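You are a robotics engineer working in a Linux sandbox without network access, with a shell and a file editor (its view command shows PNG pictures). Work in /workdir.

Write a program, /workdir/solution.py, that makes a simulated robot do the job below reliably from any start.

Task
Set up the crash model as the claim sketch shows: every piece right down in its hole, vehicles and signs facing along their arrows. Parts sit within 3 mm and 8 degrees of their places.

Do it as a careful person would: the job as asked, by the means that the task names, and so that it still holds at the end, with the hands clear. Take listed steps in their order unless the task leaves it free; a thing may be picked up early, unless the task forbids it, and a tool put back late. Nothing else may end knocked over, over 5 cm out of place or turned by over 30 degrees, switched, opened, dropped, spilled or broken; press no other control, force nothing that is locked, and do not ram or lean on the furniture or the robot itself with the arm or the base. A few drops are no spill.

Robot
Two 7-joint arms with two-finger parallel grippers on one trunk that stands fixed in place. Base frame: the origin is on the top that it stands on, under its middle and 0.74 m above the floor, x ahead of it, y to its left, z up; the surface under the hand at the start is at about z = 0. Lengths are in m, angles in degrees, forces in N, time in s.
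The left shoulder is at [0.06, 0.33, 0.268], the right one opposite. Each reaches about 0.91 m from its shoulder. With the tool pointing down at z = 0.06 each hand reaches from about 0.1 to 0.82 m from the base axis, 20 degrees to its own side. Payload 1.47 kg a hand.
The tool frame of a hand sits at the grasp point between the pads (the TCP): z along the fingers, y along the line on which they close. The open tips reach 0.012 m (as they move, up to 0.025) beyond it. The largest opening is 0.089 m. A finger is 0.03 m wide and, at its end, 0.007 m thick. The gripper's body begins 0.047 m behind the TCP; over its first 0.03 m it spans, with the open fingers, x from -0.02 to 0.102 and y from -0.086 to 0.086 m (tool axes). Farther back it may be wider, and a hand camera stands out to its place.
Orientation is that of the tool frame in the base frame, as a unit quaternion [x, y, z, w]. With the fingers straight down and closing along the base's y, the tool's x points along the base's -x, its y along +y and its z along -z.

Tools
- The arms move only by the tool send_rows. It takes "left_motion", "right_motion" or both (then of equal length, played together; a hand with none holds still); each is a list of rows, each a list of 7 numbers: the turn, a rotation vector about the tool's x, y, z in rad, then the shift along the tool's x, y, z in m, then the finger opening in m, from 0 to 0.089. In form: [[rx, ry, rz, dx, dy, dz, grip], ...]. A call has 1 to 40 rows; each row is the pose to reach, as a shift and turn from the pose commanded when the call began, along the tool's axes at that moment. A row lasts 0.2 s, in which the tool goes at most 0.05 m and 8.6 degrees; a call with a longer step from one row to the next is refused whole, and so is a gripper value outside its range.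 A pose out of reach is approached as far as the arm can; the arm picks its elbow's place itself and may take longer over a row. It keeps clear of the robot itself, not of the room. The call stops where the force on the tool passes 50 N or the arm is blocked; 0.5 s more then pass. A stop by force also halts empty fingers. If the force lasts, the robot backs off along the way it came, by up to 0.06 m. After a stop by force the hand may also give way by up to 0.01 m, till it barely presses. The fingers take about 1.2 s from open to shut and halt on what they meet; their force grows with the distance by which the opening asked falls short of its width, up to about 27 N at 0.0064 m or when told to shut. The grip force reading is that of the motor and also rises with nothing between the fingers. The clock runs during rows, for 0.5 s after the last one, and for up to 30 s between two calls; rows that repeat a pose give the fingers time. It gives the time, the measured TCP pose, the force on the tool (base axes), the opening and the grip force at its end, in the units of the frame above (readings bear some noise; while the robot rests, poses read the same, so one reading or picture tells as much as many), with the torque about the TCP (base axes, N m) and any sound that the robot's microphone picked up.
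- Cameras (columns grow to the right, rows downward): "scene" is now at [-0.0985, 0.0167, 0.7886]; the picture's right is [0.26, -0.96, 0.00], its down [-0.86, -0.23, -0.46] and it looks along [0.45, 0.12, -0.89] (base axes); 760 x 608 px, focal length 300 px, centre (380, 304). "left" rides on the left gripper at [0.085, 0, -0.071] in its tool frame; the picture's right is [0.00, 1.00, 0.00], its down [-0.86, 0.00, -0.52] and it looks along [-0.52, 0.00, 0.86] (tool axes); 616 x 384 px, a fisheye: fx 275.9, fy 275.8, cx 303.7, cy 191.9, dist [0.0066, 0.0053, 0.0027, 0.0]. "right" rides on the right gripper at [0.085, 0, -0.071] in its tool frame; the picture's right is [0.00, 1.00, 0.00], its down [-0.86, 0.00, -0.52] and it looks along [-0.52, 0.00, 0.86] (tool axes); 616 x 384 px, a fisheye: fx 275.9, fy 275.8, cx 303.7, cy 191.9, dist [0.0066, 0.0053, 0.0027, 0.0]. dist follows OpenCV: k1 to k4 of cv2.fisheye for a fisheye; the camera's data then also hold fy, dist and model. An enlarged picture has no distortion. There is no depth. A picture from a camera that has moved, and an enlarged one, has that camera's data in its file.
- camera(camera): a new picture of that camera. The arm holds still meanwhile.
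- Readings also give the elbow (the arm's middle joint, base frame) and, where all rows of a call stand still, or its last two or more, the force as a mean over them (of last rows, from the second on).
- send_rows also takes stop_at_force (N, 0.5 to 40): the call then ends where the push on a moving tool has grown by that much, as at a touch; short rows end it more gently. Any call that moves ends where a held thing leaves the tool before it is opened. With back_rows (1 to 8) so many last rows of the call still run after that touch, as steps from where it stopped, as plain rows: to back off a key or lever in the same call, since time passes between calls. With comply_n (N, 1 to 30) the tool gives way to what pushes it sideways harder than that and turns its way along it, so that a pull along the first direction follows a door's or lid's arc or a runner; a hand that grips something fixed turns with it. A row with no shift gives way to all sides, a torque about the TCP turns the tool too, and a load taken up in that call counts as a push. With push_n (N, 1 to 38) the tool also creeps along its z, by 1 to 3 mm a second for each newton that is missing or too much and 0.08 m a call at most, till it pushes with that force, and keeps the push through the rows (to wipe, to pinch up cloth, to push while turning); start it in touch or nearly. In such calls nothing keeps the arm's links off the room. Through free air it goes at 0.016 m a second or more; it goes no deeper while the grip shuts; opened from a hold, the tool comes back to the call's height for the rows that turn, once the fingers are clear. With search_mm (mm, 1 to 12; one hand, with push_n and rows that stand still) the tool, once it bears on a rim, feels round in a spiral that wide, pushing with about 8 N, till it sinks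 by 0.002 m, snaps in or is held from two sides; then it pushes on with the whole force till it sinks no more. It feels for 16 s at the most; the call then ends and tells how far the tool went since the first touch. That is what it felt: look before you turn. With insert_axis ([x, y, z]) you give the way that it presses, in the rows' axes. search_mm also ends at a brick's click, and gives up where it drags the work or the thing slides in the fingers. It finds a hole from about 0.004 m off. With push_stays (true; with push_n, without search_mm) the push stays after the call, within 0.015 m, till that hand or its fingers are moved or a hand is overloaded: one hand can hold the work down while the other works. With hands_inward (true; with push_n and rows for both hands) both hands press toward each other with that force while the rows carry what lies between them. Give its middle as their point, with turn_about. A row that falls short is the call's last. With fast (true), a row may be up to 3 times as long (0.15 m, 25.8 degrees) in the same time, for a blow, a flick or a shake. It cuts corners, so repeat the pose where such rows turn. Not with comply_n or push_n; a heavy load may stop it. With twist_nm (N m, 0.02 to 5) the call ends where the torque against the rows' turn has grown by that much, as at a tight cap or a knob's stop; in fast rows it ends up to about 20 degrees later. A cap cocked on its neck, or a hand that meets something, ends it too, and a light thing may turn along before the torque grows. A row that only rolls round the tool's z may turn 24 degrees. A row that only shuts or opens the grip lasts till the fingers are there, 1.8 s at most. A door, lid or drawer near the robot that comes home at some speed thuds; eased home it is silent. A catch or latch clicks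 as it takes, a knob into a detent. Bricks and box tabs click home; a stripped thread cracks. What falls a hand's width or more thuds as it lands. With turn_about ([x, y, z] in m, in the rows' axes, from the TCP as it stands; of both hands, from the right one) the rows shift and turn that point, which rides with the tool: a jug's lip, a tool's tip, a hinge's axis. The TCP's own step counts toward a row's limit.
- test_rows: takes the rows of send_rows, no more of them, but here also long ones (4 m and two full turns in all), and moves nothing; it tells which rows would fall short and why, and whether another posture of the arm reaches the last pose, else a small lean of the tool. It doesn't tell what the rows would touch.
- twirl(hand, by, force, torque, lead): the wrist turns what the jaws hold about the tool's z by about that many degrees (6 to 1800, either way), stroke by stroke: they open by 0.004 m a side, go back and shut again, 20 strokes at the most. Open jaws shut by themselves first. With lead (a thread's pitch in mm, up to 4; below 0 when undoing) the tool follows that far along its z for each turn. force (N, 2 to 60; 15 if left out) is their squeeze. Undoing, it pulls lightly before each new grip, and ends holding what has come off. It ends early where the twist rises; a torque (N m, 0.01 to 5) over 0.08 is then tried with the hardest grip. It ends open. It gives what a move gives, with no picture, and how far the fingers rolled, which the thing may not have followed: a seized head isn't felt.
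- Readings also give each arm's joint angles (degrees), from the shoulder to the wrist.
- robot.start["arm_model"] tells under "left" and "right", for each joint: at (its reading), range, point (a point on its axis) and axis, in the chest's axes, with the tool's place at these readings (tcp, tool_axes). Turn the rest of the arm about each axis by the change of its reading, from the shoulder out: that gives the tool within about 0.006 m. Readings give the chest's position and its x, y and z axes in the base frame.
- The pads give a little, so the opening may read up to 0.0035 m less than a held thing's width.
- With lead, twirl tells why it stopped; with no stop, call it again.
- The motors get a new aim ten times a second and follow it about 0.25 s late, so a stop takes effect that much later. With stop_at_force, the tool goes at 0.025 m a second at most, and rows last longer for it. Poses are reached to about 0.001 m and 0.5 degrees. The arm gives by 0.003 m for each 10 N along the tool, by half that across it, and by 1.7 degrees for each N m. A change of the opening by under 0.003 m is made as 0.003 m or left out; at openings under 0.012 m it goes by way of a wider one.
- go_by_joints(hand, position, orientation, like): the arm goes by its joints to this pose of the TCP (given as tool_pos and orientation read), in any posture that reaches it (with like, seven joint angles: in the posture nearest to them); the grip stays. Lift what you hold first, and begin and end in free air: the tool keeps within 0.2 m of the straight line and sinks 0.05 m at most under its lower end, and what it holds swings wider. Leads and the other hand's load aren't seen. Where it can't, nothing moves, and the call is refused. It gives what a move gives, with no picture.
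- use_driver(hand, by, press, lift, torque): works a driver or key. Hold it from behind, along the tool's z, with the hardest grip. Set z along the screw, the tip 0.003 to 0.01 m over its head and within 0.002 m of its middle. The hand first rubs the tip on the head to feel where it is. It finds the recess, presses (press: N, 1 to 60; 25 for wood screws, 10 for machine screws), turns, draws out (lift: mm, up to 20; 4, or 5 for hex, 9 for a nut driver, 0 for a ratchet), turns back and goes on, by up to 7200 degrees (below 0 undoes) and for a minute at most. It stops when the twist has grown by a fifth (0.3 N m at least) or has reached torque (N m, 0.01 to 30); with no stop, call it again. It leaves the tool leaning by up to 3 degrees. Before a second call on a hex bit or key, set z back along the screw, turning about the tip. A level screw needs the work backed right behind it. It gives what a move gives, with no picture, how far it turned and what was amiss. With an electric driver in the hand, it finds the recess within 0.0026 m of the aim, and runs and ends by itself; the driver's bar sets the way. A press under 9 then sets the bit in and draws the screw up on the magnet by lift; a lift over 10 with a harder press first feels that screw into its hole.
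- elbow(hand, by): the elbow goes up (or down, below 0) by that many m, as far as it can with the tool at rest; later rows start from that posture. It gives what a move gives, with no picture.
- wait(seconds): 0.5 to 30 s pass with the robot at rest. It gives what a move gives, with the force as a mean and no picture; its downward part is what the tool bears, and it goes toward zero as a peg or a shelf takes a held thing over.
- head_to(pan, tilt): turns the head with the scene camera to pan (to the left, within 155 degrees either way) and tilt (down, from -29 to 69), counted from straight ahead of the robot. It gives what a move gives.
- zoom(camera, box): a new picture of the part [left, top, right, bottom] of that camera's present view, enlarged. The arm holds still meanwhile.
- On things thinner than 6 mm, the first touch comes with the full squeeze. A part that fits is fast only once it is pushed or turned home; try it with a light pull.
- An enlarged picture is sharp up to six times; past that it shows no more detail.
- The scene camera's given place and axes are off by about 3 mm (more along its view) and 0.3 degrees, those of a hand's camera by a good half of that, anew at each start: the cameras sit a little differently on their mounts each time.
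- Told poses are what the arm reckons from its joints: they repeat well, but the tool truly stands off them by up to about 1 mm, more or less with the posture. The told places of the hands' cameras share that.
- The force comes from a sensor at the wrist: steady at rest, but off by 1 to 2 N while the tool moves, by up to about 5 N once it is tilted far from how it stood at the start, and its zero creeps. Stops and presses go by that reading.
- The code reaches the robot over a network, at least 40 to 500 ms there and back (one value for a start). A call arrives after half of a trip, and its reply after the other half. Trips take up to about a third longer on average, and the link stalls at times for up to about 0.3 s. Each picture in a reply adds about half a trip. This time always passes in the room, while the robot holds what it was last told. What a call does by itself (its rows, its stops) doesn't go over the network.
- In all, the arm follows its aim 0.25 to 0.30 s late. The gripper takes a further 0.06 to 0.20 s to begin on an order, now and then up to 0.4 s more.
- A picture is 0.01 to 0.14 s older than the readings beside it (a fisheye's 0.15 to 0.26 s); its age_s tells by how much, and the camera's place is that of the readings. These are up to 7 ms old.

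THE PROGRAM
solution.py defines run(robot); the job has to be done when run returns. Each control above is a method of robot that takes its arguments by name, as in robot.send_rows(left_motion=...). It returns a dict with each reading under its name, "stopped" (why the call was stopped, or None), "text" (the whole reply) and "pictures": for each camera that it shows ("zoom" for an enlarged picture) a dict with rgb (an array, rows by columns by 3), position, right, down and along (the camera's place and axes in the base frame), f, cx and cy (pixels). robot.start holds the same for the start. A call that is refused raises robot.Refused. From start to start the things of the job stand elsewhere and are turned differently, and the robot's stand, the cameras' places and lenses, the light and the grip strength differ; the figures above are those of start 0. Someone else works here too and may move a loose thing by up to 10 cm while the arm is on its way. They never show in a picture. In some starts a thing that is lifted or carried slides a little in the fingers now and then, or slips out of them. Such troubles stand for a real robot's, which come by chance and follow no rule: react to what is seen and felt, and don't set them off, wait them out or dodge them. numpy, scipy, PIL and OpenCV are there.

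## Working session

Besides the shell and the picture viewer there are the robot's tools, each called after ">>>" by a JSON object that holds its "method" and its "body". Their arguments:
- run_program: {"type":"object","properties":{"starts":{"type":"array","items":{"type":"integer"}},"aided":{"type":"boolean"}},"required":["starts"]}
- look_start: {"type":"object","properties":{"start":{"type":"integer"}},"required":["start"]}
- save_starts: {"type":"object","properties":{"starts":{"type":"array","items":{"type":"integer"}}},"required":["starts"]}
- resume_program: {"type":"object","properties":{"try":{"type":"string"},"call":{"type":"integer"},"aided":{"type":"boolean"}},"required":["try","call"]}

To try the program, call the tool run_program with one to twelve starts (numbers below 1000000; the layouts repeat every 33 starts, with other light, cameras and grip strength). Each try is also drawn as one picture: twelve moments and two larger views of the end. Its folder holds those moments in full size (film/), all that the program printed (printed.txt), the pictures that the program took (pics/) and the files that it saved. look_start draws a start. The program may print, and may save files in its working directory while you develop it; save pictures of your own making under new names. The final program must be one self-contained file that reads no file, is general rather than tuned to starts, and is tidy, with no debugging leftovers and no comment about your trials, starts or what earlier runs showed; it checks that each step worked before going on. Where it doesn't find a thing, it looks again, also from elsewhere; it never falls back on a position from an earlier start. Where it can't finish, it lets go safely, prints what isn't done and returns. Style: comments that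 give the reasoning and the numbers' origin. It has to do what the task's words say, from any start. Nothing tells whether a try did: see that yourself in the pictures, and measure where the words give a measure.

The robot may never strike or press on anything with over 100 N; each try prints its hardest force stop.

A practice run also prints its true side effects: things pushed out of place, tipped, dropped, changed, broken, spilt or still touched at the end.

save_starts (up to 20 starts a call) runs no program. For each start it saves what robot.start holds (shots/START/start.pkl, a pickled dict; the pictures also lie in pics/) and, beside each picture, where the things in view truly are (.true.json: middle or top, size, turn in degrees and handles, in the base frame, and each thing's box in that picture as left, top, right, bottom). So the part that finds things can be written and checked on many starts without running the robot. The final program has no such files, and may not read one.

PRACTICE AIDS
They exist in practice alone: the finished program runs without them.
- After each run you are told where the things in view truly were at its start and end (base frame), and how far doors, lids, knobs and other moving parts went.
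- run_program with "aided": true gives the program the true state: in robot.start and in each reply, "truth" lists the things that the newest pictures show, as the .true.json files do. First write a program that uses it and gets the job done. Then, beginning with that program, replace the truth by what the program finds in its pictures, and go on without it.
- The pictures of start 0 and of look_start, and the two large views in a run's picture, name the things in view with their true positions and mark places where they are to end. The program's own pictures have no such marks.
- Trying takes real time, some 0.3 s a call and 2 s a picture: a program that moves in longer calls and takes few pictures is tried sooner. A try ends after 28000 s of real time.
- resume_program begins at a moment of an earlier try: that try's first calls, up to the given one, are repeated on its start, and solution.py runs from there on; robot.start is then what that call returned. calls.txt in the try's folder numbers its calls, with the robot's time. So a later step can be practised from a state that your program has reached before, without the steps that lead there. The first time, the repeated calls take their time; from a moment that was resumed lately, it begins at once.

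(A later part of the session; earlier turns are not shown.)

```bash
cd /workdir; cat src/i_survey.py
```

```text
# ---------------------------------------------------------------- taking stock

# Large pieces are looked for first: once found, they can't be taken for smaller ones.
SEARCH_ORDER = [(*VEHICLES, "tree"), (*SIGNS, "marker", "barrel", "lamp"), ("hydrant",)]
SURE = 0.5     # least trust in a sighting


def alike(a, b):
    """Whether two pieces or sightings agree in kind and, to about 35 degrees, in stance and heading."""
    return a.kind == b.kind and (norm(a.T[:3, 2] - b.T[:3, 2]) if is_round(a.kind) else angle_between(a.T, b.T)) < 0.6


class Survey:
    """Finds the things on the desk and keeps track of them."""

    def __init__(self, rig):
        self.rig, self.world = rig, rig.world
        self.mirages = []       # (kind, place) where a close look showed no such piece

    def take_stock(self):
        world = self.world
        for arm in self.rig.arms.values():        # straight up first: nothing is known of the desk yet
            arm.line(shifted(arm.aim, np.array([-0.05, 0, 0.12])))
        self.park()
        self.find_furnishings([world.board, world.sketch, world.leaflet, *world.holders])
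        if world.board.T is None or world.sketch.T is None:
            raise Setback("the board or the sketch is not to be seen")
        pairs = [[world.board], [world.sketch, world.leaflet], world.holders]
        world.middle = np.median([np.mean([thing.T[1, 3] for thing in pair]) for pair in pairs
                                  if all(thing.T is not None for thing in pair)])
        seen = world.board.T
        for arm in self.rig.arms.values():
            with suppress(NoWay):        # piece and hole are measured in one picture, so most of that error cancels anyway
                self.calibrate(arm)
            arm.park()
        error = (world.board.T - seen)[:3, 3]        # the head's camera is off by what a hand's finds the board moved
        if norm(error) < 0.02:
            self.rig.scene_error = error
            for thing in world.known([world.board]):
                thing.T = flat_pose(thing, *(thing.T[:3, 3] + error)[:2], yaw_of(thing.T))
        self.read_sketch()
        self.complete()

    def park(self):
        for arm in self.rig.arms.values():
            arm.park()

    def wide_views(self):
        """Ever other views of the desk as a whole."""
        for pan in (None, 0, 25, -25):
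            if pan is not None:
                self.rig.turn_head(pan)
            yield self.rig.look("scene", np.array([0.3, self.world.middle + (pan or 0) * 0.01, 0]), 480)
        for hand, side in SIDES.items():
            yield self.rig.look(hand, np.array([0.35, 0.3 * side, 0]), 330)

    def find_furnishings(self, missing):
        """Finds the board, stands or holders, wherever they are on the desk; tells whether all were found."""
        for view in self.wide_views():
            for thing in list(missing):
                T, share = find_flat(self.rig.expect(view, thing), thing, self.world.ground(thing))
                log(thing.kind, None if T is None else (T[:3, 3] / MM, "yaw %.1f share %.2f" % (yaw_of(T) / DEG, share)))  #dbg
                if share > 0.5:
                    self.world.shift(thing, T)
                    missing = [other for other in missing if other is not thing]
                    if thing is self.world.board:
                        self.balance(view)
            if not missing:
                return True
        return False

    def check_furnishings(self):
        """Clears the view and finds again whichever of the board, holders and stands has been moved."""
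        self.park()
        world, view = self.world, next(self.wide_views())
        moved = []
        for thing in world.known(world.pieces):
            T, share = fit_flat(self.rig.expect(view, thing), thing, thing.T, (5, 3, 2), 4 * MM)
            log("  still there?", thing.kind, "%.2f" % share, (T - thing.T)[:3, 3] / MM)  #dbg
            if share < 0.35:
                moved.append(thing)
        if moved:
            self.find_furnishings(moved)

    def balance(self, view):
        """Takes the colour cast out of a view, and of that camera's later ones."""
        gain = colour_cast(self.rig.expect(view, self.world.board), self.world.board.T)
        if gain is not None:
            self.rig.gains[view.name] = self.rig.gains[view.name] * gain
            view.tint(gain)

    def calibrate(self, arm):
        """Measures how a hand's camera sits on its mount.

        Where the pads show gives that across the line of sight, the board's known height along it.
        """
        board = self.world.board
        self.go_and_see(arm, board.T[:3, 3], 0.3)
        view = self.rig.look(arm.hand, carry(arm.tool, Z * 0.02), 520)
        T, board_share = fit_edges(BOARD, board.T, self.rig.expect(view, board), stiffness(0.01, 2 * DEG), (16, 8, 4, 3))
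        self.balance(view)
        view.expect([])
        fingers, prior = Shape(finger_parts(arm.gap)[:4]), stiffness(3 * MM, 0.05 * DEG)
        starts = shifted(arm.tool, grid((-3, 0, 3), (-6, -3, 0, 3, 6), (-3, 0, 3)) * MM @ view.camera[:3, :3].T)
        pads, share = max((fit_edges(fingers, start, view, prior, (12, 8, 4, 3), arm.tool) for start in starts), key=lambda fit: fit[1])
        if min(share, board_share) > 0.55:
            error, sight = arm.tool[:3, 3] - pads[:3, 3], carry(arm.tool, Z * 0.005) - view.origin
            error += sight * (BOARD_TOP - T[2, 3] - error[2]) / sight[2]
            arm.camera_error = arm.tool[:3, :3].T @ error
            board.T = flat_pose(board, *(T[:3, 3] + error)[:2], yaw_of(T))
        log("pads", arm.hand, arm.camera_error / MM, "shares %.2f %.2f" % (share, board_share), board.T[:3, 3] / MM)  #dbg

    def read_sketch(self):
        """Reads the sketch with the scene camera or, where that leaves doubt, with a hand's."""
        sketch = self.world.sketch
        middle = carry(sketch.T @ MAP, np.zeros(3))
        for camera in ("scene", "right", "left"):
            if camera != "scene":
                self.go_and_see(self.rig.arms[camera], middle, 0.36, (50, 35, 65), towards=-sketch.T[:3, 1])
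            view = self.rig.look(camera, middle, 1200 if camera == "scene" else 450)
            T = fit_edges(SKETCH, sketch.T, self.rig.expect(view, sketch), stiffness(0.01, 2 * DEG), (12, 8, 5, 3, 3))[0]
            self.world.places = read_sketch(view, T, self.world.board)
            self.park()
            if self.world.places:
                return
        raise Setback("the sketch can't be read")

    def viewpoints(self, arm, point, distance, heights, towards):
        """Tool poses from which the hand's camera has a free sight of a point, the handiest first.

        `heights` are elevations in degrees, in order of preference; `towards` is a preferred side.
        """
        obstacles = self.world.obstacles() + arm.robot_blocks()
        points, room = gripper_balls(round(FULLY_OPEN / MM), False)
        options = []
        for rank, azimuth in product(range(len(heights)), np.arange(0, 360, 30) * DEG):
            elevation = heights[rank] * DEG
            outward = np.array([np.cos(azimuth) * np.cos(elevation), np.sin(azimuth) * np.cos(elevation), np.sin(elevation)])
            right = np.array([np.sin(azimuth), -np.cos(azimuth), 0])
            T = pose(np.column_stack([right, np.cross(right, outward), -outward]), point + distance * outward) @ inverse(CAMERA)
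            cost = arm.posture(T, obstacles)[1]
            if np.isfinite(cost) and clearance(obstacles + KEPT_FREE, carry(T, points), room) > 0.025:
                sight = point + np.arange(0.055, distance, 0.01)[:, None] * outward
                hidden = clearance(obstacles, sight) < 0.012
                options.append((cost + 0.5 * rank + 4 * hidden + 0.3 * angle_between(T, arm.tool) - 4 * outward @ towards, T))
        return [T for _, T in sorted(options, key=lambda option: option[0])]

    def go_and_see(self, arm, point, distance, heights=(65, 80, 50), towards=np.zeros(3)):
        arm.other.park()
        for T in self.viewpoints(arm, point, distance, heights, towards)[:4]:
            try:
                return arm.travel(T, FULLY_OPEN)
            except NoWay:
                continue
        raise NoWay("no viewpoint can be reached")

    def send_a_camera(self, point, distance, **wishes):
        """Brings the handier arm's camera to see a point; gives that arm, or None."""
        for arm in sorted(self.rig.arms.values(), key=lambda arm: -point[1] * SIDES[arm.hand] - 0.1 * arm.other.parked):
            try:
                self.go_and_see(arm, point, distance, **wishes)
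                return arm
            except NoWay:
                continue
        return None

    def lost(self):
        return [piece for piece in self.world.pieces if piece.T is None]

    def spot(self, views, any_way=False, sure=SURE):
        """Looks for the lost pieces in some views."""
        ground = self.world.ground()
        for kinds in SEARCH_ORDER:
            found = [sighting for kind in kinds if any(piece.kind == kind for piece in self.lost()) for view in views
                     for sighting in sightings(self.rig.expect(view), kind, ground, self.world.on_desk, any_way)]
            found = [sighting for sighting in found if sighting.trust > sure + self.mistrust(sighting)]
            for sighting in sorted(found, key=lambda sighting: -sighting.merit):
                piece = next((piece for piece in self.lost() if piece.kind == sighting.kind), None)
                if piece:
                    self.rig.expect(sighting.view)        # what has been found since may explain it
                    sighting.weigh()
                    if sighting.trust > sure and all(norm(other.centre - sighting.centre) > 0.018
                                                     for other in self.world.known() if other in self.world.pieces):
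                        piece.T, piece.measured, piece.place = sighting.T, False, None
                        log("  found", piece.kind, sighting.view.name, "%.2f" % sighting.trust, (piece.centre / MM).round(), "up %.2f" % piece.T[2, 2])  #dbg

    def mistrust(self, sighting):
        """Where a close look has shown no such piece, a sighting has to be surer, above all one from the distant head."""
        reach, weight = (0.04, 0.3) if sighting.view.name == "scene" else (0.02, 0.1)
        return weight * sum(kind == sighting.kind and norm(place - sighting.centre) < reach for kind, place in self.mirages)

    def search(self):
        """Searches the desk till no piece is lost: from the head, then by hand where the head can't see.

        A second round looks at everything by hand, also for pieces that lean on something.
        """
        desk = grid(np.arange(-0.04, 0.62, 0.02), self.world.middle + np.arange(-0.6, 0.61, 0.02), (0.025,))
        desk = desk[self.world.on_desk(desk)]
        self.check_furnishings()
        views = [self.rig.look("scene", np.array([x, self.world.middle + y, 0]), 1600)
                 for x, y in product((0.07, 0.25, 0.47), (-0.45, -0.15, 0.15, 0.45))]
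        self.spot(views)
        self.spot(views)        # with most things explained, the faint ones stand out
        for thorough in (False, True):
            unseen = desk if thorough else self.beyond(desk, views)
            while self.lost() and len(unseen):
                crowd = norm(unseen[:, None] - unseen) < 0.11
                near = crowd[np.argmax(crowd.sum(1))]
                point = unseen[near].mean(0)
                unseen = unseen[~near]
                arm = self.send_a_camera(point, 0.38)
                if arm:
                    view = self.rig.look(arm.hand, point, 720)
                    self.spot([view], thorough, SURE - 0.1 * thorough)
                    unseen = self.beyond(unseen, [view])
            if not thorough:
                self.spot(views, True)

    def beyond(self, points, views):
        """Those points round which no view would show a whole piece."""
        for view in views:
            around = points[:, None] + 0.025 * np.array([X, -X, Y, -Y]) + 0.03 * Z
            points = points[~self.rig.expect(view).shows(*view.project(around)).all(1)]
        return points

    def examine(self, piece, view, reach=0.045):
        """Measures a piece in a close view, against the poses and kinds that it could be taken for.

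        Tells whether it is there, within `reach` of where it was thought to be.
        """
        ground, centre = self.world.ground(), piece.centre
        self.rig.expect(view, piece)
        kinds = SIGNS if piece.kind in SIGNS and not piece.measured else [piece.kind]
        found = [rival for kind in kinds for rival in with_rivals(Sighting(view, kind, ground, piece.T), ground)]
        if not piece.measured or found[0].trust < 0.75:
            for kind in kinds:
                found += with_rivals(Sighting(view, kind, ground, drawn_to_colours(view, kind, piece.T)), ground)
                found += sightings(view, kind, ground, lambda points: norm((points - centre)[:, :2]) < reach, True, 2)
        # Neither a near tie nor a view of a sign's edge is a reason to doubt what was seen before.
        as_before = [other for other in found if piece.measured and alike(other, piece) and norm(other.centre - centre) < 0.01]
        if any(other.trust > 0.7 for other in as_before):
            found = [other for other in found if other.plain or other in as_before]
        best = max(found, key=lambda sighting: sighting.merit * (1.2 if sighting in as_before else 1))
        log("  examined", piece.kind, "as", best.kind, "%.2f" % best.trust, (best.centre / MM).round(1), "moved %.1f" % (norm(best.centre - centre) / MM), "up %.2f gap %.1f" % (best.T[2, 2], best.gap / MM), "plain" if best.plain else "")  #dbg
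        if best.kind != piece.kind or best.trust < SURE:
            return False
        rivals = [other.merit for other in found if not alike(other, best)]
        log("    rival %.2f" % (max(rivals, default=0) / best.merit))  #dbg
        piece.T = self.trued(best)
        piece.measured = best in as_before or (best.plain and max(rivals, default=0) < 0.8 * best.merit)
        for place in self.world.free_places(piece.kind):
            off = inverse(place.T) @ piece.T
            if piece.measured and norm(off[:3, 3]) < 5 * MM and off[2, 2] > 0.98 and (is_round(piece.kind) or off[0, 0] > 0.98):
                self.accept(piece, place, view)
        return True

    def trued(self, sighting):
        """A piece that seems nearly upright is so exactly, and a round one in a hole is turned as the hole is."""
        T, shape, ground = sighting.T, SHAPES[sighting.kind], self.world.ground()
        if T[2, 2] < np.cos(8 * DEG):
            return T
        yaw, doubt = yaw_of(T), 5 * DEG
        if is_round(sighting.kind) and ground.seated(T):
            slab = self.world.slab_under(T[:3, 3])
            yaw, doubt = yaw_of(min(slab.T @ holes_of(slab), key=lambda hole: norm((hole - T)[:3, 3]))), 0.2 * DEG
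        upright, share = fit_edges(shape, pose(turn(Z * yaw), T[:3, 3]), sighting.view, stiffness(4 * MM, (0.2 * DEG, 0.2 * DEG, doubt)),
                                   sighting.view.reaches(T[:3, 3], 1.5, 1, 0.7), gap_below=ground.gap_below(shape))
        log("    trued %.2f -> %.2f" % (sighting.share, share), (upright - T)[:3, 3] / MM)  #dbg
        return upright if share > sighting.share - 0.12 else T

    def sits_in(self, piece, place, view):
        """Whether a piece shows right down in a place, and not back to front.

        The peg ties it to the hole, so how far it shows from there gives its height.
        """
        self.rig.expect(view, piece)
        prior, reaches = stiffness((0.3 * MM, 0.3 * MM, 4 * MM), 2 * DEG), view.reaches(place.T[:3, 3], 3, 2, 1.2, 0.6)
        T, share = fit_edges(piece.shape, place.T, view, prior, reaches)
        off = inverse(place.T) @ T
        log("  sits?", piece.kind, view.name, "share %.2f" % share, off[:3, 3] / MM, turn_of(off[:3, :3]) / DEG)  #dbg
        if piece.kind in VEHICLES and fit_edges(piece.shape, place.T @ HALF_TURN, view, prior, reaches)[1] > share + 0.05:
            return False
        if piece.kind in SIGNS and printed_side(view, T) < 0:
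            return False
        off_turn = np.arccos(min(off[2, 2], 1)) if is_round(piece.kind) else angle_between(T, place.T)
        return share > 0.55 and norm(off[:2, 3]) < 2 * MM and abs(off[2, 3]) < 2.5 * MM and off_turn < 6 * DEG

    def accept(self, piece, place, view):
        """Counts a piece as being in a place if a view shows it there; tells whether it does."""
        if not self.sits_in(piece, place, view):
            return False
        piece.T, piece.measured, piece.place = place.T, True, place.drawn if place.kind else None
        return True

    def review(self):
        """Checks from the head that all that has been placed is still there. What is in doubt gets a close look."""
        self.check_furnishings()
        board, unchecked = self.world.board, [piece for piece in self.world.pieces if piece.place]
        for corner in grid((-0.08, 0.08), (-0.06, 0.06), (0.03,)):
            view = self.rig.look("scene", carry(board.T, corner), 1800)
            if self.refit(board, view, 4 * MM):
                unchecked = [piece for piece in unchecked
                             if not (self.shows_well(piece, view) and self.sits_in(piece, piece.place, view))]
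        for piece in unchecked:
            piece.measured, piece.place = False, None
        self.complete()

    def shows_well(self, piece, view):
        """Whether a view shows most of a piece and, of a sign, which side is its face."""
        shows = self.rig.expect(view, piece).shows(*view.project(carry(piece.T, piece.shape.corners)), 8)
        return shows.mean() > 0.7 and (piece.kind not in SIGNS or printed_side(view, piece.T) > 0)

    def close_up(self, arm, piece, margin=0.03):
        """A picture of a piece with a margin round it, as far as the camera can enlarge (sixfold)."""
        self.rig.rest()
        distance = norm(piece.centre - carry(arm.tool, CAMERA[:3, 3]))
        return self.rig.look(arm.hand, piece.centre, min(1600, 308 * distance / (piece.shape.radius + margin)))

    def in_sight(self, arm, piece):
        """Whether a hand's camera, where it is, has a good view of a piece."""
        camera = arm.tool @ CAMERA
        sight = piece.centre - camera[:3, 3]
        way = camera[:3, 3] + sight * np.linspace(0, 1, 40)[:, None]
        fingers = gripper_shape(round(arm.gap / MM), False)
        rays = (carry(piece.T, piece.shape.corners) - camera[:3, 3]) @ arm.tool[:3, :3]
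        return (norm(sight) < 0.36 and unit(sight) @ camera[:3, 2] > np.cos(30 * DEG)
                and clearance(self.world.obstacles([piece]) + TRUNK_BLOCKS, way[:-4]) > 0.01
                and not np.isfinite(fingers.cast(CAMERA[:3, 3], rays)[0]).any())

    def confirm(self, piece, attempt):
        """Looks closely at a piece, each attempt from another side, and at what else is in doubt there."""
        side = np.zeros(3) if attempt == 0 else turn(Z * attempt * 110 * DEG) @ X
        if piece.kind in SIGNS and piece.T[2, 2] > 0.7:        # a sign that stands is best seen from before or behind
            side += 0.7 * piece.T[:3, 0] * np.sign(piece.T[0, 0] * -1)
        arm = self.send_a_camera(piece.centre, 0.25, heights=(55, 70, 45), towards=side)
        if arm is None:
            return self.give_up_on(piece)
        for other in self.world.pieces:
            if other.T is not None and not other.measured and (other is piece or self.in_sight(arm, other)):
                view = self.close_up(arm, other)
                self.refit_slabs(view)
                if not self.examine(other, view) and other is piece:
                    self.give_up_on(piece)
                    self.spot([view], True)

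    def give_up_on(self, piece):
        """The piece isn't where it was thought to be. Only a surer sighting there will count from now on."""
        self.mirages.append((piece.kind, piece.centre))
        piece.lose()

    def refit(self, slab, view, doubt):
        """Corrects the board or a holder by what shows of it in a view; tells whether that fits."""
        T, share = fit_flat(self.rig.expect(view, slab), slab, slab.T, (24, 12, 6, 4, 3), doubt)
        log("    refit", slab.kind, "share %.2f" % share, (T - slab.T)[:3, 3] / MM, turn_of(T[:3, :3] @ slab.T[:3, :3].T) / DEG)  #dbg
        if share > 0.55:
            slab.T = T
            for piece in self.world.pieces:
                if piece.place:
                    piece.T = piece.place.T
        return share > 0.55

    def refit_slabs(self, view):
        for slab in self.world.slabs():
            if len(self.rig.expect(view, slab).outline(slab.shape, slab.T, 100)[0]) > 25:
                self.refit(slab, view, 4 * MM)

    def complete(self):
        """Searches and looks till every piece is known for sure, or three rounds are spent."""
        for attempt in range(3):
            if self.lost():
                self.search()
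            for piece in sorted(self.world.pieces, key=lambda piece: 0 if piece.T is None else -piece.centre[1]):
                if piece.T is not None and not piece.measured:
                    self.confirm(piece, attempt)
```

```bash
cd /workdir; cat src/c_vision.py; cat dev/plib.py
```

```text
# ---------------------------------------------------------------- seeing

BINS = (14, 44, 44)


def colour_bins(rgb):
    """Histogram cell by brightness, redness and blueness. Logarithms make shade a mere shift."""
    log = np.log(np.asarray(rgb, np.float32) + 12)
    cells = [(log.mean(-1) - 2.5) / 3.2, (log[..., 0] - log[..., 1] + 1.2) / 3.0, (log[..., 2] - log[..., 1] + 2) / 3.2]
    return np.ravel_multi_index([np.clip(c * n, 0, n - 1).astype(np.int16) for c, n in zip(cells, BINS)], BINS)


def colour_model(index):
    """How a colour may come out under shade, gloss and what is left of a camera's colour cast."""
    random, count = np.random.default_rng(index), 40000
    shade = random.normal(-0.3, 0.65, (count, 1))
    bounce = np.clip(-shade, 0, 1.3) * random.uniform(-0.4, 1.4, (count, 1)).clip(0)        # the desk lights shaded faces warmly
    light = (np.array(list(COLOURS.values())[index]) / 255) ** 2.2 * np.exp(shade + bounce * [0.17, 0, -0.24])
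    light += np.exp(random.normal(-3.7, 1.3, (count, 1))) * (random.random((count, 1)) < 0.3)
    rgb = 255 * light ** (1 / 2.2) * random.normal(1, 0.025, (count, 3)) + random.normal(0, 1.5, (count, 3))
    counts = np.bincount(colour_bins(np.clip(rgb, 0, 255)), minlength=np.prod(BINS)).reshape(BINS)
    return gaussian_filter(counts / count, 0.5).ravel()


@lru_cache(None)
def colour_odds():
    """Log odds of each colour, for each histogram cell, against the surroundings: mostly desk and wood."""
    models = np.array([colour_model(index) for index in range(UNKNOWN)])
    around = 0.5 * models[COLOUR_INDEX["desk"]] + 0.2 * models[COLOUR_INDEX["wood"]] + 0.3 * models.mean(0) + 1e-6
    return np.log(np.clip(0.15 + np.vstack([models, 0.85 * around]) / around, 0, 20)).astype(np.float32)


class View:
    """One enlarged (pinhole) picture and what is known to be in it."""

    CELL = 4        # px to a cell of the depth buffer

    def __init__(self, picture, camera, gain):
        self.camera, self.origin = camera, camera[:3, 3]
        self.f, self.middle = picture["f"], np.array([picture["cx"], picture["cy"]]) - 0.5
        rgb = picture["rgb"].astype(np.float32)
        self.size = np.array(rgb.shape[1::-1])
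        self.rgb, self.halved = cv2.GaussianBlur(rgb, (0, 0), 0.8), cv2.pyrDown(rgb)
        self.drawn = {}
        self.tint(gain)

    def tint(self, gain):
        self.rgb, self.halved = self.rgb * np.float32(gain), self.halved * np.float32(gain)
        self.bins = colour_bins(self.halved).astype(np.int32)
        self.expect([])

    def project(self, points):
        """Pixel and depth of points."""
        local = (points - self.origin) @ self.camera[:3, :3]
        return local[..., :2] / np.maximum(local[..., 2:], 0.01) * self.f + self.middle, local[..., 2]

    def rays(self, pixels):
        """Rays through pixels, scaled to a depth of 1."""
        flat = (np.asarray(pixels, float) - self.middle) / self.f
        return np.concatenate([flat, np.ones_like(flat[..., :1])], -1) @ self.camera[:3, :3].T

    def reaches(self, point, *millimetres):
        """Lengths at a point in px, as far as an edge is to be looked for."""
        return [int(np.clip(mm * MM * self.f / norm(point - self.origin), 2, 24)) for mm in millimetres]

    def sample(self, points):
        """The colours at points, and which of the points show."""
        pixels, depths = self.project(points)
        colours = cv2.remap(self.rgb, pixels[None].astype(np.float32), None, cv2.INTER_LINEAR)[0]
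        return colours, self.shows(pixels, depths)

    def draw(self, shape, T):
        """Depth and colour of a thing for each cell of the picture."""
        key = id(shape), T.tobytes()
        if key not in self.drawn:
            cells = self.size // self.CELL
            depth, colour = np.full(cells[::-1], np.inf, np.float32), np.full(cells[::-1], UNKNOWN, np.int8)
            origin = carry(inverse(T), self.origin)
            for solid in shape.solids:
                pixels, depths = self.project(carry(T, solid.corners))
                low = np.clip(pixels.min(0) // self.CELL, 0, cells).astype(int)
                high = np.clip(pixels.max(0) // self.CELL + 1, 0, cells).astype(int)
                if depths.max() > 0.01 and (high > low).all():
                    part = np.s_[low[1]:high[1], low[0]:high[0]]
                    centres = (grid(range(low[1], high[1]), range(low[0], high[0]))[:, ::-1] + 0.5) * self.CELL - 0.5
                    t = solid.enter(origin, self.rays(centres) @ T[:3, :3]).reshape(depth[part].shape)
                    colour[part][t < depth[part]] = solid.colour
                    depth[part] = np.minimum(depth[part], t)
            self.drawn[key] = depth, colour, shape
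        return self.drawn[key][:2]

    def expect(self, things):
        """Sets the other things, as (shape, pose): they hide what is behind them and explain their colours."""
        depth = np.full((self.size // self.CELL)[::-1], 9, np.float32)
        colour = np.full(depth.shape, UNKNOWN, np.int8)
        for shape, T in things:
            its_depth, its_colour = self.draw(shape, T)
            colour = np.where(its_depth < depth, its_colour, colour)
            depth = np.minimum(depth, its_depth)
        self.depth, self.behind = cv2.erode(depth, np.ones((3, 3))), colour
        self.explained = np.zeros(self.bins.shape, np.float32)
        for index in set(np.unique(colour)) - {UNKNOWN}:
            near = cv2.dilate((colour == index).astype(np.uint8), np.ones((3, 3)))
            near = cv2.resize(near, self.bins.shape[::-1], interpolation=cv2.INTER_NEAREST)
            self.explained = np.maximum(self.explained, near * colour_odds()[index][self.bins])
        self.maps = {}

    def evidence(self, index, blur=0):
        """A colour's log odds over the picture (at half size), less what the expected things account for."""
        if (index, blur) not in self.maps:
            if blur:
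                self.maps[index, blur] = cv2.GaussianBlur(self.evidence(index), (0, 0), blur / 2)
            else:
                self.maps[index, blur] = np.maximum(colour_odds()[index][self.bins] - self.explained, -1.9)
        return self.maps[index, blur]

    def shows(self, pixels, depths, margin=0):
        """Which points lie in the picture and are not hidden by an expected thing."""
        inside = ((pixels >= margin) & (pixels <= self.size - 1 - margin)).all(-1) & (depths > 0.02)
        cells = (np.clip(pixels, 0, self.size // self.CELL * self.CELL - 1) / self.CELL).astype(int)
        slack = 2 * MM + 3 * self.CELL * depths / self.f        # a surface mustn't hide what rests on it
        return inside & (depths < self.depth[cells[..., 1], cells[..., 0]] + slack)

    def colour_score(self, shape, poses, blur=0):
        """For each pose, the evidence summed over what would show of the thing, in px."""
        if len(poses) > 1500:        # spares memory
            return np.concatenate([self.colour_score(shape, poses[k:k + 1500], blur) for k in range(0, len(poses), 1500)])
        centres = carry(poses, shape.centre)
        towards = np.einsum("nij,ni->nj", poses[:, :3, :3], self.origin - centres)
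        used, which = np.unique(np.argmax(towards @ DIRECTIONS.T, 1), return_inverse=True)
        points, colours, areas = (np.array(column) for column in zip(*map(shape.aspect, used)))
        pixels, depths = self.project(carry(poses, points[which]))
        present, layers = np.unique(colours, return_inverse=True)
        stack = np.array([self.evidence(index, blur) for index in present])
        halves = np.clip(pixels / 2 + 0.5, 0, np.array(self.bins.shape[::-1]) - 1).astype(int)
        values = stack[layers.reshape(colours.shape)[which], halves[..., 1], halves[..., 0]]
        return (values * self.shows(pixels, depths)).mean(1) * areas[which] * (self.f / depths.mean(1)) ** 2

    def holder_score(self, poses, margin):
        """For each pose of a holder, by how much its rim is redder than the desk beside it, and its holes darker."""
        def read(picture, points):
            pixels, depths = self.project(carry(poses, points))
            column, row = np.moveaxis(np.clip(pixels, 0, self.size - 1).astype(int), -1, 0)
            return np.where(self.shows(pixels, depths), picture[row, column], np.nan)

        along = np.linspace(-0.8, 0.8, 9)
        outward = np.repeat([X, -X, Y, -Y], len(along), 0)
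        rim = (outward + np.cross(Z, outward) * np.tile(along, 4)[:, None]) * HOLDER.corners.max(0) * (1, 1, 0)
        log_rgb, px = np.log(self.rgb + 12), self.f / np.median(self.project(poses[:, :3, 3])[1])
        warmth = cv2.GaussianBlur(log_rgb[..., 0] - log_rgb[..., 2], (0, 0), 1.5)
        step = read(warmth, rim - margin * outward) - read(warmth, rim + margin * outward - Z * HOLDER_TOP)
        spots = cv2.morphologyEx(log_rgb[..., 0], cv2.MORPH_BLACKHAT, np.ones((int(14 * MM * px) | 1,) * 2))
        spots = cv2.dilate(spots, np.ones((int(1.3 * margin * px) | 1,) * 2))
        # Wood and desk differ by about 0.2 in warmth. A step of twice that is something else.
        return (np.nansum(0.2 - np.abs(np.clip(step, -0.1, 0.4) - 0.2), 1)
                + np.nansum(np.clip(read(spots, HOLDER_HOLES * MM), 0, 0.7), 1))

    def outline(self, shape, T, most):
        """Points on the visible colour borders of a thing: place, outward normal in the picture, solids."""
        rows, owner = shape.edges
        origin = carry(inverse(T), self.origin)
        sight = rows[:, :3] - origin
        pixels, depths = self.project(carry(T, rows[:, :3]))
        rim = (sight * rows[:, 6:9]).sum(1) * (sight * rows[:, 9:12]).sum(1) < 0
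        chosen = np.flatnonzero(rim & self.shows(pixels, depths, 6))
        chosen = chosen[np.linspace(0, len(chosen) - 1, min(len(chosen), 2 * most)).astype(int)]
        rows, owner, pixels, depths = rows[chosen], owner[chosen], pixels[chosen], depths[chosen]
        along = self.project(carry(T, rows[:, :3] + 0.1 * MM * rows[:, 3:6]))[0] - pixels
        normals = unit(along[:, ::-1] * [1, -1])
        inward = np.array([solid.corners.mean(0) for solid in shape.solids])[owner] - rows[:, :3]
        inward = self.project(carry(T, rows[:, :3] + 0.01 * inward))[0] - pixels
        normals *= -np.sign((normals * inward).sum(1))[:, None]
        # Rays 1.5 px to either side tell which colours meet there, and whether the point is covered.
        _, inner = shape.cast(origin, self.rays(pixels - 1.5 * normals) @ T[:3, :3])
        beyond, outer = shape.cast(origin, self.rays(pixels + 1.5 * normals) @ T[:3, :3])
        slack = 1.5 * MM + 4 * depths / self.f
        good = (inner == owner) & (beyond > depths - slack) & (shape.colours[inner] != shape.colours[outer])
        return rows[good, :3], normals[good], inner[good], outer[good]

    def edges(self, shape, T, reach, most=300):
        """Looks up to `reach` px across the outline for the colour step that suits it best.

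        Gives the points (in the thing's frame), their normals, the pixels found, their weights and solids.
        """
        points, normals, inner, outer = self.outline(shape, T, most)
        if len(points) < 3:
            return points[:0], normals[:0], normals[:0], np.zeros(0), inner[:0]
        pixels = self.project(carry(T, points))[0]
        steps = np.arange(-reach - 4, reach + 5)
        lines = (pixels[:, None] + steps[:, None] * normals[:, None]).astype(np.float32)
        sideways = (1.5 * normals[:, None, ::-1] * [1, -1]).astype(np.float32)
        profile = sum(cv2.remap(self.rgb, lines + k * sideways, None, cv2.INTER_LINEAR, borderMode=cv2.BORDER_REPLICATE)
                      for k in (-1, 0, 1)) / 3
        bins = colour_bins(profile)
        odds = colour_odds()
        belongs = np.tanh((odds[shape.colours[inner, None], bins] - odds[shape.colours[outer, None], bins]) / 2)
        suits = (belongs[:, 1:-7] + belongs[:, 2:-6] - belongs[:, 6:-2] - belongs[:, 7:-1]) / 4
        root = np.sqrt(profile + 12)        # evens out the steps in light and in shade
        slope = norm(root[:, 2:] - root[:, :-2])
        before, here, after = slope[:, 2:-4], slope[:, 3:-3], slope[:, 4:-2]
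        merit = 0.5 * np.log(np.minimum(here, 2.0) + 0.05) + 1.5 * suits - (steps[4:-4] / reach) ** 2
        merit[(here < before) | (here < after)] = -np.inf
        best = np.arange(len(points)), merit.argmax(1)
        curve = np.minimum(before[best] - 2 * here[best] + after[best], -1e-6)
        offset = steps[4:-4][best[1]] + np.clip((before[best] - after[best]) / (2 * curve), -0.5, 0.5)
        weight = np.clip((here[best] - 0.15) / 0.5, 0, 1) * np.clip(0.7 + 1.5 * suits[best], 0.1, 1)
        return points, normals, pixels + offset[:, None] * normals, weight * np.isfinite(merit[best]), inner


def stiffness(shift, spin, axes=np.eye(3)):
    """Information matrix of a pose from its spreads along and about the given axes."""
    both = np.kron(np.eye(2), axes)
    return both @ np.diag(1 / np.concatenate([np.broadcast_to(shift, 3), np.broadcast_to(spin, 3)]) ** 2) @ both.T


SWELL = 0.15 * MM       # blur and glare move a whole outline in or out by about this much


def fit_edges(shape, T, view, prior, reaches, anchor=None, gap_below=None):
    """Fits a pose to the edges in a view (Gauss-Newton, with outliers faded out).

    `prior` is the information that holds it to `anchor` (T if left out). `gap_below` gives a pose's
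    gap to what it rests on, and the point of touch. The outline's swell is a seventh unknown, so that
    it isn't taken for nearness. Returns the pose and the share of the outline that met an edge.
    """
    anchor, swell = T if anchor is None else anchor, 0.0
    prior = np.pad(prior, (0, 1)) + np.diag([0] * 6 + [SWELL ** -2])
    for reach in reaches:
        points, normals, targets, weight, inner = view.edges(shape, T, reach)
        roughness = np.where(shape.colours[inner] == COLOUR_INDEX["green"], 0.7, 0.12) * MM        # a tree's crown is lumpy
        for width in (reach, reach / 2, max(reach / 4, 1.0)):
            centre, placed = carry(T, shape.centre), carry(T, points)
            pixels, depths = view.project(placed)
            miss = ((pixels - targets) * normals).sum(1) + swell * view.f / depths
            tip = -((pixels - view.middle) * normals).sum(1, keepdims=True)
            push = np.hstack([view.f * normals, tip]) / depths[:, None] @ view.camera[:3, :3].T
            J = np.column_stack([push, np.cross(placed - centre, push), view.f / depths])
            scatter = np.hypot(0.5, roughness * view.f / depths)
            w = weight / (1 + (miss / (width * 1.5 * scatter)) ** 2) ** 2
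            w /= scatter ** 2 * max(1, len(miss) / 25)        # neighbours err alike: 25 count as independent
            off = np.concatenate([centre - carry(anchor, shape.centre), turn_of(T[:3, :3] @ anchor[:3, :3].T), [swell]])
            H, g = prior + J.T @ (J * w[:, None]), prior @ off + J.T @ (w * miss)
            if gap_below:
                gap, touch = gap_below(T)
                J = np.concatenate([Z, np.cross(touch - centre, Z), [0]])
                w = 1 / (0.7 * MM) ** 2 / (1 + (gap / (6 * MM)) ** 2) ** 2
                H, g = H + w * np.outer(J, J), g + w * gap * J
            step = -np.linalg.solve(H, g)
            T, swell = nudged(T, step[:6], centre), swell + step[6]
    view.swell = swell  #dbg
    return T, np.minimum(2 * weight, 1) @ np.exp(-0.5 * (miss / (1.7 * scatter)) ** 2) / max(len(miss), 20)


def climb(score, shape, T, shift, spin, rounds=3):
    """Improves a pose by a score: random steps of the given spreads, then ever smaller."""
    random = np.random.default_rng(0)
    spread = np.concatenate([np.broadcast_to(shift, 3), np.broadcast_to(spin, 3)])
    for k in range(rounds):
        steps = random.normal(size=(150, 6)) * spread * 0.6 ** k
        steps[0] = 0
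        poses = nudged(T, steps, carry(T, shape.centre))
        scores = score(poses)
        T = poses[np.argmax(scores)]
    return T, scores.max()
exec(open('/workdir/dev/t16.py').read().split("if __name__")[0])
W=pickle.load(open('runs/012_start1/world.pkl','rb'))
def at(run,n):
    rig,v=restore(run,n); w=rig.world; w.places=[Place(w.board,T,k) for h,T,k in W['places']]
    for p in w.pieces:
        for pl in w.places:
            if p.T is not None and pl.kind==p.kind and norm((p.T-pl.T)[:3,3])<0.003: p.place=pl
    for h,(k,held) in v.d['held'].items():
        if k:
            a=rig.arms[h]; p=min((p for p in w.pieces if p.kind==k),key=lambda p:norm((p.T-a.tool@held)[:3,3])); a.hold(p,held); a.grip=0
    return rig,v
lean=lambda T:np.degrees(np.arccos(-T[2,2]))*(-1 if T[2,0]<0 else 1)
```

```bash
cd /workdir; cat src/g_arm.py; cat dev/simplan.py
```

```text
# ---------------------------------------------------------------- moving and looking

class Setback(Exception):
    """A step didn't work; the job goes on from what is known now."""


class NoWay(Setback):
    """An arm can't get to a pose; it stands in free air."""


class Rig:
    """The robot: its latest readings, its two arms and its cameras."""

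    def __init__(self, robot, world):
        self.robot, self.world, self.state = robot, world, dict(robot.start)
        self.arms = {hand: Arm(self, hand) for hand in SIDES}
        self.gains = {camera: np.ones(3) for camera in ("scene", *SIDES)}
        self.lenses, self.scene_error = dict(robot.start["pictures"]), np.zeros(3)
        self.at_rest = True

    def call(self, control, **arguments):
        try:
            reply = getattr(self.robot, control)(**arguments)
        except self.robot.Refused as refusal:
            raise Setback(f"{control} was refused: {refusal}") from refusal
        self.state.update(reply)
        for arm in self.arms.values():
            if arm.load:
                arm.hold(arm.load, arm.held)
        if reply.get("stopped"):  #dbg
            log("  stopped:", control, reply["stopped"])  #dbg
        return reply

    def rest(self):
        """Lets the arms come to rest. They trail their aim, and a picture is up to 0.26 s older than its readings."""
        if not self.at_rest:
            self.call("wait", seconds=0.5)
            self.at_rest = True
            for arm in self.arms.values():
                arm.take_bearings()

    def turn_head(self, pan):
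        self.call("head_to", pan=pan, tilt=62)
        self.lenses["scene"] = self.call("camera", camera="scene")["pictures"]["scene"]

    def look(self, camera, point, focal):
        """A picture about a point, enlarged to that focal length (px), with all known things expected in it."""
        self.rest()
        lens = self.lenses[camera]
        size = np.array(lens["rgb"].shape[1::-1])
        if camera == "scene":
            local = carry(inverse(camera_pose(lens)), point)
            offset = local[:2] / local[2]
        else:
            local = carry(inverse(self.arms[camera].tool @ CAMERA), point)
            offset = unit(local[:2]) * np.arctan2(norm(local[:2]), local[2])        # a fisheye maps angles
        half = size / 2 * min(lens["f"] / focal, 1)
        middle = np.clip(lens["f"] * offset + (lens["cx"], lens["cy"]), half, size - half)
        box_ = [int(edge) for edge in (*(middle - half), *(middle + half))]
        picture = self.call("zoom", camera=camera, box=box_)["pictures"]["zoom"]
        error = self.scene_error if camera == "scene" else self.arms[camera].tool[:3, :3] @ self.arms[camera].camera_error
        view = View(picture, shifted(camera_pose(picture), error), self.gains[camera])
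        view.name = camera
        view.body = [(TRUNK, pose())] + [part for arm in self.arms.values() for part in arm.parts(camera)]
        self.expect(view)
        keep(self, view, picture)  #dbg
        return view

    def expect(self, view, *but):
        """Readies a view for measuring some things: all the others are expected."""
        view.expect(view.body + [(thing.shape, thing.T) for thing in self.world.known(but)])
        return view


def camera_pose(picture):
    axes = np.column_stack([picture["right"], picture["down"], picture["along"]])
    return pose(Rotation.from_matrix(axes).as_matrix(), picture["position"])


def between(A, B, shares):
    """Poses on the straight way from A to B."""
    shares = np.asarray(shares, float)[:, None]
    return pose(A[:3, :3] @ turn(shares * turn_of(A[:3, :3].T @ B[:3, :3])), A[:3, 3] + shares * (B[:3, 3] - A[:3, 3]))


def are_near(A, B, scale=1.0):
    return norm(A[:3, 3] - B[:3, 3]) < 0.03 * scale and angle_between(A, B) < 17 * DEG * scale


def backed(T, distance):
    """A tool pose drawn back along its fingers."""
    return shifted(T, -np.asarray(distance)[..., None] * T[..., :3, 2])


class Arm:
    def __init__(self, rig, hand):
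        self.rig, self.hand = rig, hand
        self.aim, self.grip = self.tool, FULLY_OPEN     # what was last commanded
        self.camera_error = np.zeros(3)
        self.load, self.held = None, None               # the piece in the fingers, and its pose in the tool
        self.hold_is_known = False                      # whether a picture has borne that pose out
        self.ruled_out, self.stuck = [], False          # tool poses that it has failed to reach; the parking pose too
        # The robot keeps its links well clear of the shoulders and the other upper arm, and no row leads behind the mast.
        self.keep_out = [Block(pose(position=shoulder(hand)), (0.1, 0.1, 0.095), 0.1),
                         Block(pose(position=shoulder(hand) * (1, -1, 1) + 0.1 * Z), (0.135, 0.135, 0.195), 0.135),
                         Block(pose(position=-0.58 * X), (0.5, 0.2, 1))]

    @property
    def tool(self):
        state = self.rig.state
        return pose(Rotation.from_quat(state[f"{self.hand}_orientation"]).as_matrix(), state[f"{self.hand}_tool_pos"])

    @property
    def joints(self):
        return np.radians(self.rig.state[f"{self.hand}_joint angles"])

    @property
    def gap(self):
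        return self.rig.state[f"{self.hand}_finger_gap"]

    @property
    def other(self):
        return next(arm for arm in self.rig.arms.values() if arm is not self)

    def hold(self, piece, held):
        self.load, self.held, piece.T = piece, held, self.tool @ held

    def parts(self, camera):
        """What of this arm can show in a camera's picture."""
        gripper = gripper_shape(round(self.gap / MM), camera != self.hand), self.tool
        return [gripper] if camera == self.hand else [gripper, (arm_shape(self.hand, self.joints), pose())]

    def skin(self):
        """Corners of the gripper and of its load in the tool's frame, and the room that each is to have."""
        points, room = gripper_balls(round(self.grip / MM), False)
        if self.load:
            points = np.vstack([points, carry(self.held, self.load.shape.corners)])
        return points, np.pad(room, (0, len(points) - len(room)))

    def robot_blocks(self):
        """The rest of the robot, as obstacles."""
        tool, balls = forward(self.other.hand, self.other.joints)
        links = [rod(balls[a], balls[b], LINK_RADII[a]) for a, b in ((0, 2), (3, 4), (4, 9), (10, 11), (11, 14))]
        return TRUNK_BLOCKS + links + [Block(tool @ pose(position=(0.025, 0, -0.06)), (0.08, 0.087, 0.085))]

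    def posture(self, T, obstacles):
        """The most comfortable joint angles for a tool pose, and their cost; None if it can't be had.

        Postures with the elbow up and the wrist unflipped can all be reached from each other by rows.
        With the wrist bent by over 120 degrees, the camera may meet the forearm.
        """
        q = arm_postures(self.hand, T)
        q = q[(np.abs(q[:, 2:6]) < np.radians([75, 170, 115, 120])).all(1)]
        if not len(q) or self.stuck or any(are_near(T, failed) for failed in self.ruled_out):
            return None, np.inf
        links = forward(self.hand, q)[1][:, BEYOND_ELBOW]
        room = clearance(obstacles + self.keep_out, links, LINK_RADII[BEYOND_ELBOW], 0.06)
        slack = np.minimum(q - JOINT_LOW, JOINT_HIGH - q)
        cost = (q[:, 2] / 0.8) ** 2 + (q[:, 4] / 1.8) ** 2 + np.exp(-slack / (12 * DEG)) @ (2, 2, 2, 2, 2, 2, 6)
        cost += 2 * np.exp(-(q[:, 3] - 40 * DEG) / (12 * DEG))        # a stretched arm gives and can't follow
        cost += np.where(room > 8 * MM, 0.03 / np.maximum(room, MM) - 0.5, np.inf)
        return (q[np.argmin(cost)], cost.min()) if np.isfinite(cost.min()) else (None, np.inf)

    def rows(self, poses):
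        steps = inverse(self.aim) @ np.array(poses)
        turns = turn_of(steps[:, :3, :3])
        for k in range(1, len(turns)):        # past half a turn, a rotation vector must not flip round
            options = turns[k] + np.array([[0], [-2 * np.pi], [2 * np.pi]]) * unit(turns[k])
            turns[k] = options[np.argmin(norm(options - turns[k - 1]))]
        return {f"{self.hand}_motion": np.column_stack([turns, steps[:, :3, 3], np.full(len(steps), self.grip)]).tolist()}

    def send(self, poses, grip=None, **options):
        """Goes through these poses, a row for each; tells whether the last one was reached."""
        self.grip = self.grip if grip is None else float(np.clip(grip, 0, FULLY_OPEN))
        reply = self.rig.call("send_rows", **self.rows(poses), **options)
        self.rig.at_rest = False
        miss, twist = norm((self.tool - poses[-1])[:3, 3]), angle_between(self.tool, poses[-1])
        arrived = not reply["stopped"] and miss < 7 * MM and twist < 3 * DEG        # it may still trail by some mm
        self.aim = poses[-1] if arrived else self.tool
        if not arrived and "push_n" not in options:  #dbg
            log("  missed by %.1f mm %.1f deg" % (miss / MM, twist / DEG), np.degrees(self.joints).round())  #dbg
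        return arrived

    def take_bearings(self):
        """Rows count from the commanded pose, which a resting tool misses by about 0.4 mm at random.

        Meeting the reading part way averages that out; a larger gap means that the command was lost track of.
        """
        close = norm((self.tool - self.aim)[:3, 3]) < 1.2 * MM and angle_between(self.tool, self.aim) < DEG
        if not close:  #dbg
            log("  bearings", self.hand, (self.tool - self.aim)[:3, 3] / MM, "%.1f deg" % (angle_between(self.tool, self.aim) / DEG))  #dbg
        self.aim = between(self.aim, self.tool, [0.4 if close else 1])[0]

    def line(self, T, grip=None, step=0.04, **options):
        count = max(norm(T[:3, 3] - self.aim[:3, 3]) / step, angle_between(self.aim, T) / (8 * DEG))
        count = int(np.clip(np.ceil(count), 1, 40))
        return self.send(between(self.aim, T, np.arange(1, count + 1) / count), grip, **options)

    def fingers(self, opening):
        self.send([self.aim], opening)

    def route(self, q_from, q_to):
        """Tool poses along the straight way in joint space, raised where things are in the way; or None."""
        count = int(np.abs(q_to - q_from).max() / (3 * DEG)) + 3
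        tools, balls = forward(self.hand, np.linspace(q_from, q_to, count))
        points, room = self.skin()
        points = np.concatenate([carry(tools, points), balls[:, -5:]], 1)
        room = np.concatenate([room, LINK_RADII[-5:]])
        things, lift = self.rig.world.obstacles([self.load]), np.zeros(count)
        if not self.load:        # an empty hand also keeps over anything that has been moved unseen
            things.append(Block(pose(), (2, 2, 0.085)))
        tight = np.arange(count)
        while len(tight):        # 25 mm is more than the arm cuts off a corner at these speeds
            tight = tight[clearance(things, points[tight] + lift[tight, None, None] * Z, room) < 25 * MM]
            lift[tight] += 0.01
            if lift.max() > 0.35:
                return None
        way = np.concatenate([[0], np.cumsum(norm(np.diff(tools[:, :3, 3], axis=0)))])
        lift = (lift - np.maximum(np.abs(way - way[:, None]) - 0.03, 0)).max(1)
        raised = np.concatenate([points, balls[:, BEYOND_ELBOW][:, :-5]], 1) + lift[:, None, None] * Z
        room = clearance(self.robot_blocks(), raised, np.concatenate([room, LINK_RADII[BEYOND_ELBOW][:-5]]))
        if room.min() < min(room[0] - 3 * MM, room[-1] - 3 * MM, 0.015):
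            return None
        return shifted(tools, lift[:, None] * Z)

    def routes(self, q):
        """Ways to a posture: straight, by way of the arm folded up, or by way of its parking pose."""
        yield self.route(self.joints, q)
        middle = (self.joints + q) / 2 * [1, 0, 0, 0, 0, 0, 1]
        folded = [middle + np.radians([lean, 0, 0, 115, 0, 65, 0]) for lean in (0, 25, -25, 50, -50, 80, -80)]
        for halfway in (*folded, self.parking_posture):
            legs = self.route(self.joints, halfway), self.route(halfway, q)
            if legs[0] is not None and legs[1] is not None:
                yield np.concatenate(legs)

    def in_rows(self, way):
        """Thins closely spaced poses out to rows as long as allowed (0.05 m, 8.6 degrees)."""
        dense = [self.aim]
        for T in way:
            count = int(max(norm(T[:3, 3] - dense[-1][:3, 3]) / 0.008, angle_between(T, dense[-1]) / (1.5 * DEG))) + 1
            dense += list(between(dense[-1], T, np.arange(1, count + 1) / count))
        rows = [dense[0]]
        for before, T in zip(dense, dense[1:]):
            if norm(T[:3, 3] - rows[-1][:3, 3]) > 0.045 or angle_between(T, rows[-1]) > 7.8 * DEG:
                rows.append(before)
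        return np.array(rows[1:] + [dense[-1]])

    def can_follow(self, way, then=()):
        """Asks the robot whether it would get through a way, and through some poses after it."""
        sparse = way[np.linspace(len(way) - 1, 0, min(len(way), 40 - len(then))).astype(int)[::-1]]
        try:
            text = self.rig.call("test_rows", **self.rows([*sparse, *then]))["text"]
        except Setback:        # too long to be tested, and so to be a good way
            return False
        if "fall short" in text:  #dbg
            log("  test of", len(sparse), "+", len(then), re.sub(r"(\d+, )+", "..", text)[:200])  #dbg
        return "fall short" not in text

    def follow(self, way):
        for part in np.array_split(way, (len(way) - 1) // 21 + 1):        # 21 rows turn by less than half a turn
            within_a_row = norm((part[0] - self.aim)[:3, 3]) < 0.049 and angle_between(part[0], self.aim) < 8.5 * DEG
            if not ((within_a_row or self.line(part[0])) and self.send(part)):
                return False
        return True

    def travel(self, T, grip=None, then=()):
        """Goes to a tool pose in free air, such that the poses `then` can be reached from there."""
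        self.grip = self.grip if grip is None else min(grip, FULLY_OPEN)
        obstacles = self.rig.world.obstacles([self.load]) + self.robot_blocks()
        q, _ = self.posture(T, obstacles)
        # test_rows reckons with the fingers as they are now, so beside a pedestal `then` is tested on arrival.
        late = len(then) and not self.load and clearance(KEPT_FREE, carry(then[0], self.skin()[0]), enough=0.05) < 0.05
        for attempt in range(2 * (q is not None)):
            ways = islice((self.in_rows([*way, T]) for way in self.routes(q) if way is not None), 3)
            way = next((way for way in ways if self.can_follow(way, () if late else then)), None)
            arrived = way is not None and self.follow(way)
            self.check_load()
            if arrived:
                log("  posture off", np.degrees(self.joints - q).round(), "links %.0f mm" % (clearance(obstacles, forward(self.hand, self.joints)[1][BEYOND_ELBOW], LINK_RADII[BEYOND_ELBOW], 0.1) / MM))  #dbg
                if not late or self.can_follow(np.array(then)):
                    return
                break
            if attempt == 0 and not self.unwind(obstacles) and way is None:
                break
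        self.ruled_out += [T] * (T is not self.parking_pose)
        raise NoWay("the arm can't get there")

    def rise(self):
        """Goes up by 8 cm, or else as far aslant, by the first free way; tells whether there was one.

        What bars the way is a pedestal or the arm's own links, so ways that lead off from its shoulder come first.
        """
        outward = unit((self.aim[:3, 3] - shoulder(self.hand)) * (1, 1, 0))
        sides = about(Z, np.radians([0, 45, -45, 90, -90, 135, -135, 180])) @ outward
        obstacles, points = self.rig.world.obstacles([self.load]), self.skin()[0]
        for direction in unit(np.vstack([Z, sides + Z, sides + 0.3 * Z])):
            way = shifted(self.aim, np.outer(np.arange(9) * 0.01, direction))
            room = clearance(obstacles, carry(way, points), enough=5 * MM)
            if room.min() > room[0] - MM and self.can_follow(way[2::2]):
                log("  rise", direction)  #dbg
                return self.line(way[-1], stop_at_force=10)
        return False

    def unwind(self, obstacles):
        """Gets out of a tight spot or an awkward posture that rows have led into; tells whether the arm moved."""
        before = self.joints
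        for _ in range(3):
            if self.tool[2, 3] > 0.2 or not self.rise():
                break
        for T in between(self.tool, self.parking_pose, (0, 0.3, 0.6, 1)):
            q, _ = self.posture(T, obstacles)
            if q is None or self.tool[2, 3] < 0.15:        # going by joints, the tool may sink by 5 cm
                continue
            if np.abs(q - self.joints).max() > 35 * DEG:
                with suppress(Setback):
                    self.rig.call("go_by_joints", hand=self.hand, position=T[:3, 3].tolist(),
                                  orientation=Rotation.from_matrix(T[:3, :3]).as_quat().tolist(), like=np.degrees(q).tolist())
                    self.aim, self.rig.at_rest = self.tool, False
                    log("  unwound", np.degrees(self.joints).round(), np.degrees(q).round())  #dbg
            if np.abs(q - self.joints).max() <= 35 * DEG:
                break
        return np.abs(self.joints - before).max() > 3 * DEG

    def check_load(self):
        """Shut fingers that have met tell that the piece has slipped out."""
        if self.load:
            self.rig.rest()
            if self.gap < 2 * MM:
                piece, self.load = self.load, None
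                piece.lose()
                raise Setback(f"the {piece.kind} slipped out")

    @cached_property
    def parking_pose(self):
        """High up and to its own side with the upper arm upright, where it hides little and is out of the other arm's way."""
        side = SIDES[self.hand]
        return pose(turn(Z * side * 35 * DEG) @ np.diag([1, -1, -1]), (0.4, 0.55 * side, 0.46))

    @cached_property
    def parking_posture(self):
        return self.posture(self.parking_pose, [])[0]

    @property
    def parked(self):
        return norm(self.tool[:3, 3] - self.parking_pose[:3, 3]) < 0.02

    def park(self):
        """An arm that can't get there stays out of the job for a while, and the other works round it."""
        try:
            if not self.parked:
                self.travel(self.parking_pose)
        except NoWay:
            self.stuck = True
            log("  STUCK", self.hand)  #dbg
exec(open('/workdir/dev/lib.py').read())
exec([l for l in open('/workdir/dev/dbg.py').read().split('def describe')][1].join(['def describe','']))
def log(*a): pass
def build(name):
    W=pickle.load(open('/workdir/runs/%s/world.pkl'%name,'rb')); st=dict(pickle.load(open('/workdir/shots/0/start.pkl','rb')))
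    job=Job(FakeRobot(st)); w=job.world
    for t,(k,T) in zip([w.board,*w.holders,w.sketch,w.leaflet,*w.pieces],W['things']): t.T=T; t.measured=True
    w.middle=w.board.T[1,3]; w.places=[Place(w.board,T,k) for h,T,k in W['places']]
    for h,a in job.rig.arms.items():
        P=a.parking_pose; job.rig.state.update({h+'_tool_pos':P[:3,3],h+'_orientation':Rotation.from_matrix(P[:3,:3]).as_quat(),h+'_joint angles':np.degrees(a.parking_posture)}); a.aim=P
    return job
def sim(name,verbose=False):
    job=build(name); w=job.world; t=time.time(); out=[]; n=0
    while True:
        for piece,choose in job.options():
            p=choose(piece)
            if p: break
            out.append('[no %s]'%piece.kind) if '[no %s]'%piece.kind not in out else None
        else: break
        n+=1; near=np.hypot(piece.centre[0]-0.07,abs(piece.centre[1])-0.33)
        if verbose or p.cost>12 or near<0.112: out.append('(%.0f) '%(near*1000)+describe(p)+';')
        piece.T=p.place.T; piece.moves+=1; piece.place=p.place.drawn if p.place.kind else None
    print(name,n,'moves','LEFT %s'%[(p.kind,(p.centre*1000).round()) for p in w.pieces if not p.place] if any(not p.place for p in w.pieces) else 'ok','%.0fs'%(time.time()-t),*out,flush=True)
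if __name__=='__main__':
    for a in sys.argv[1:]: sim('w_'+a)
```

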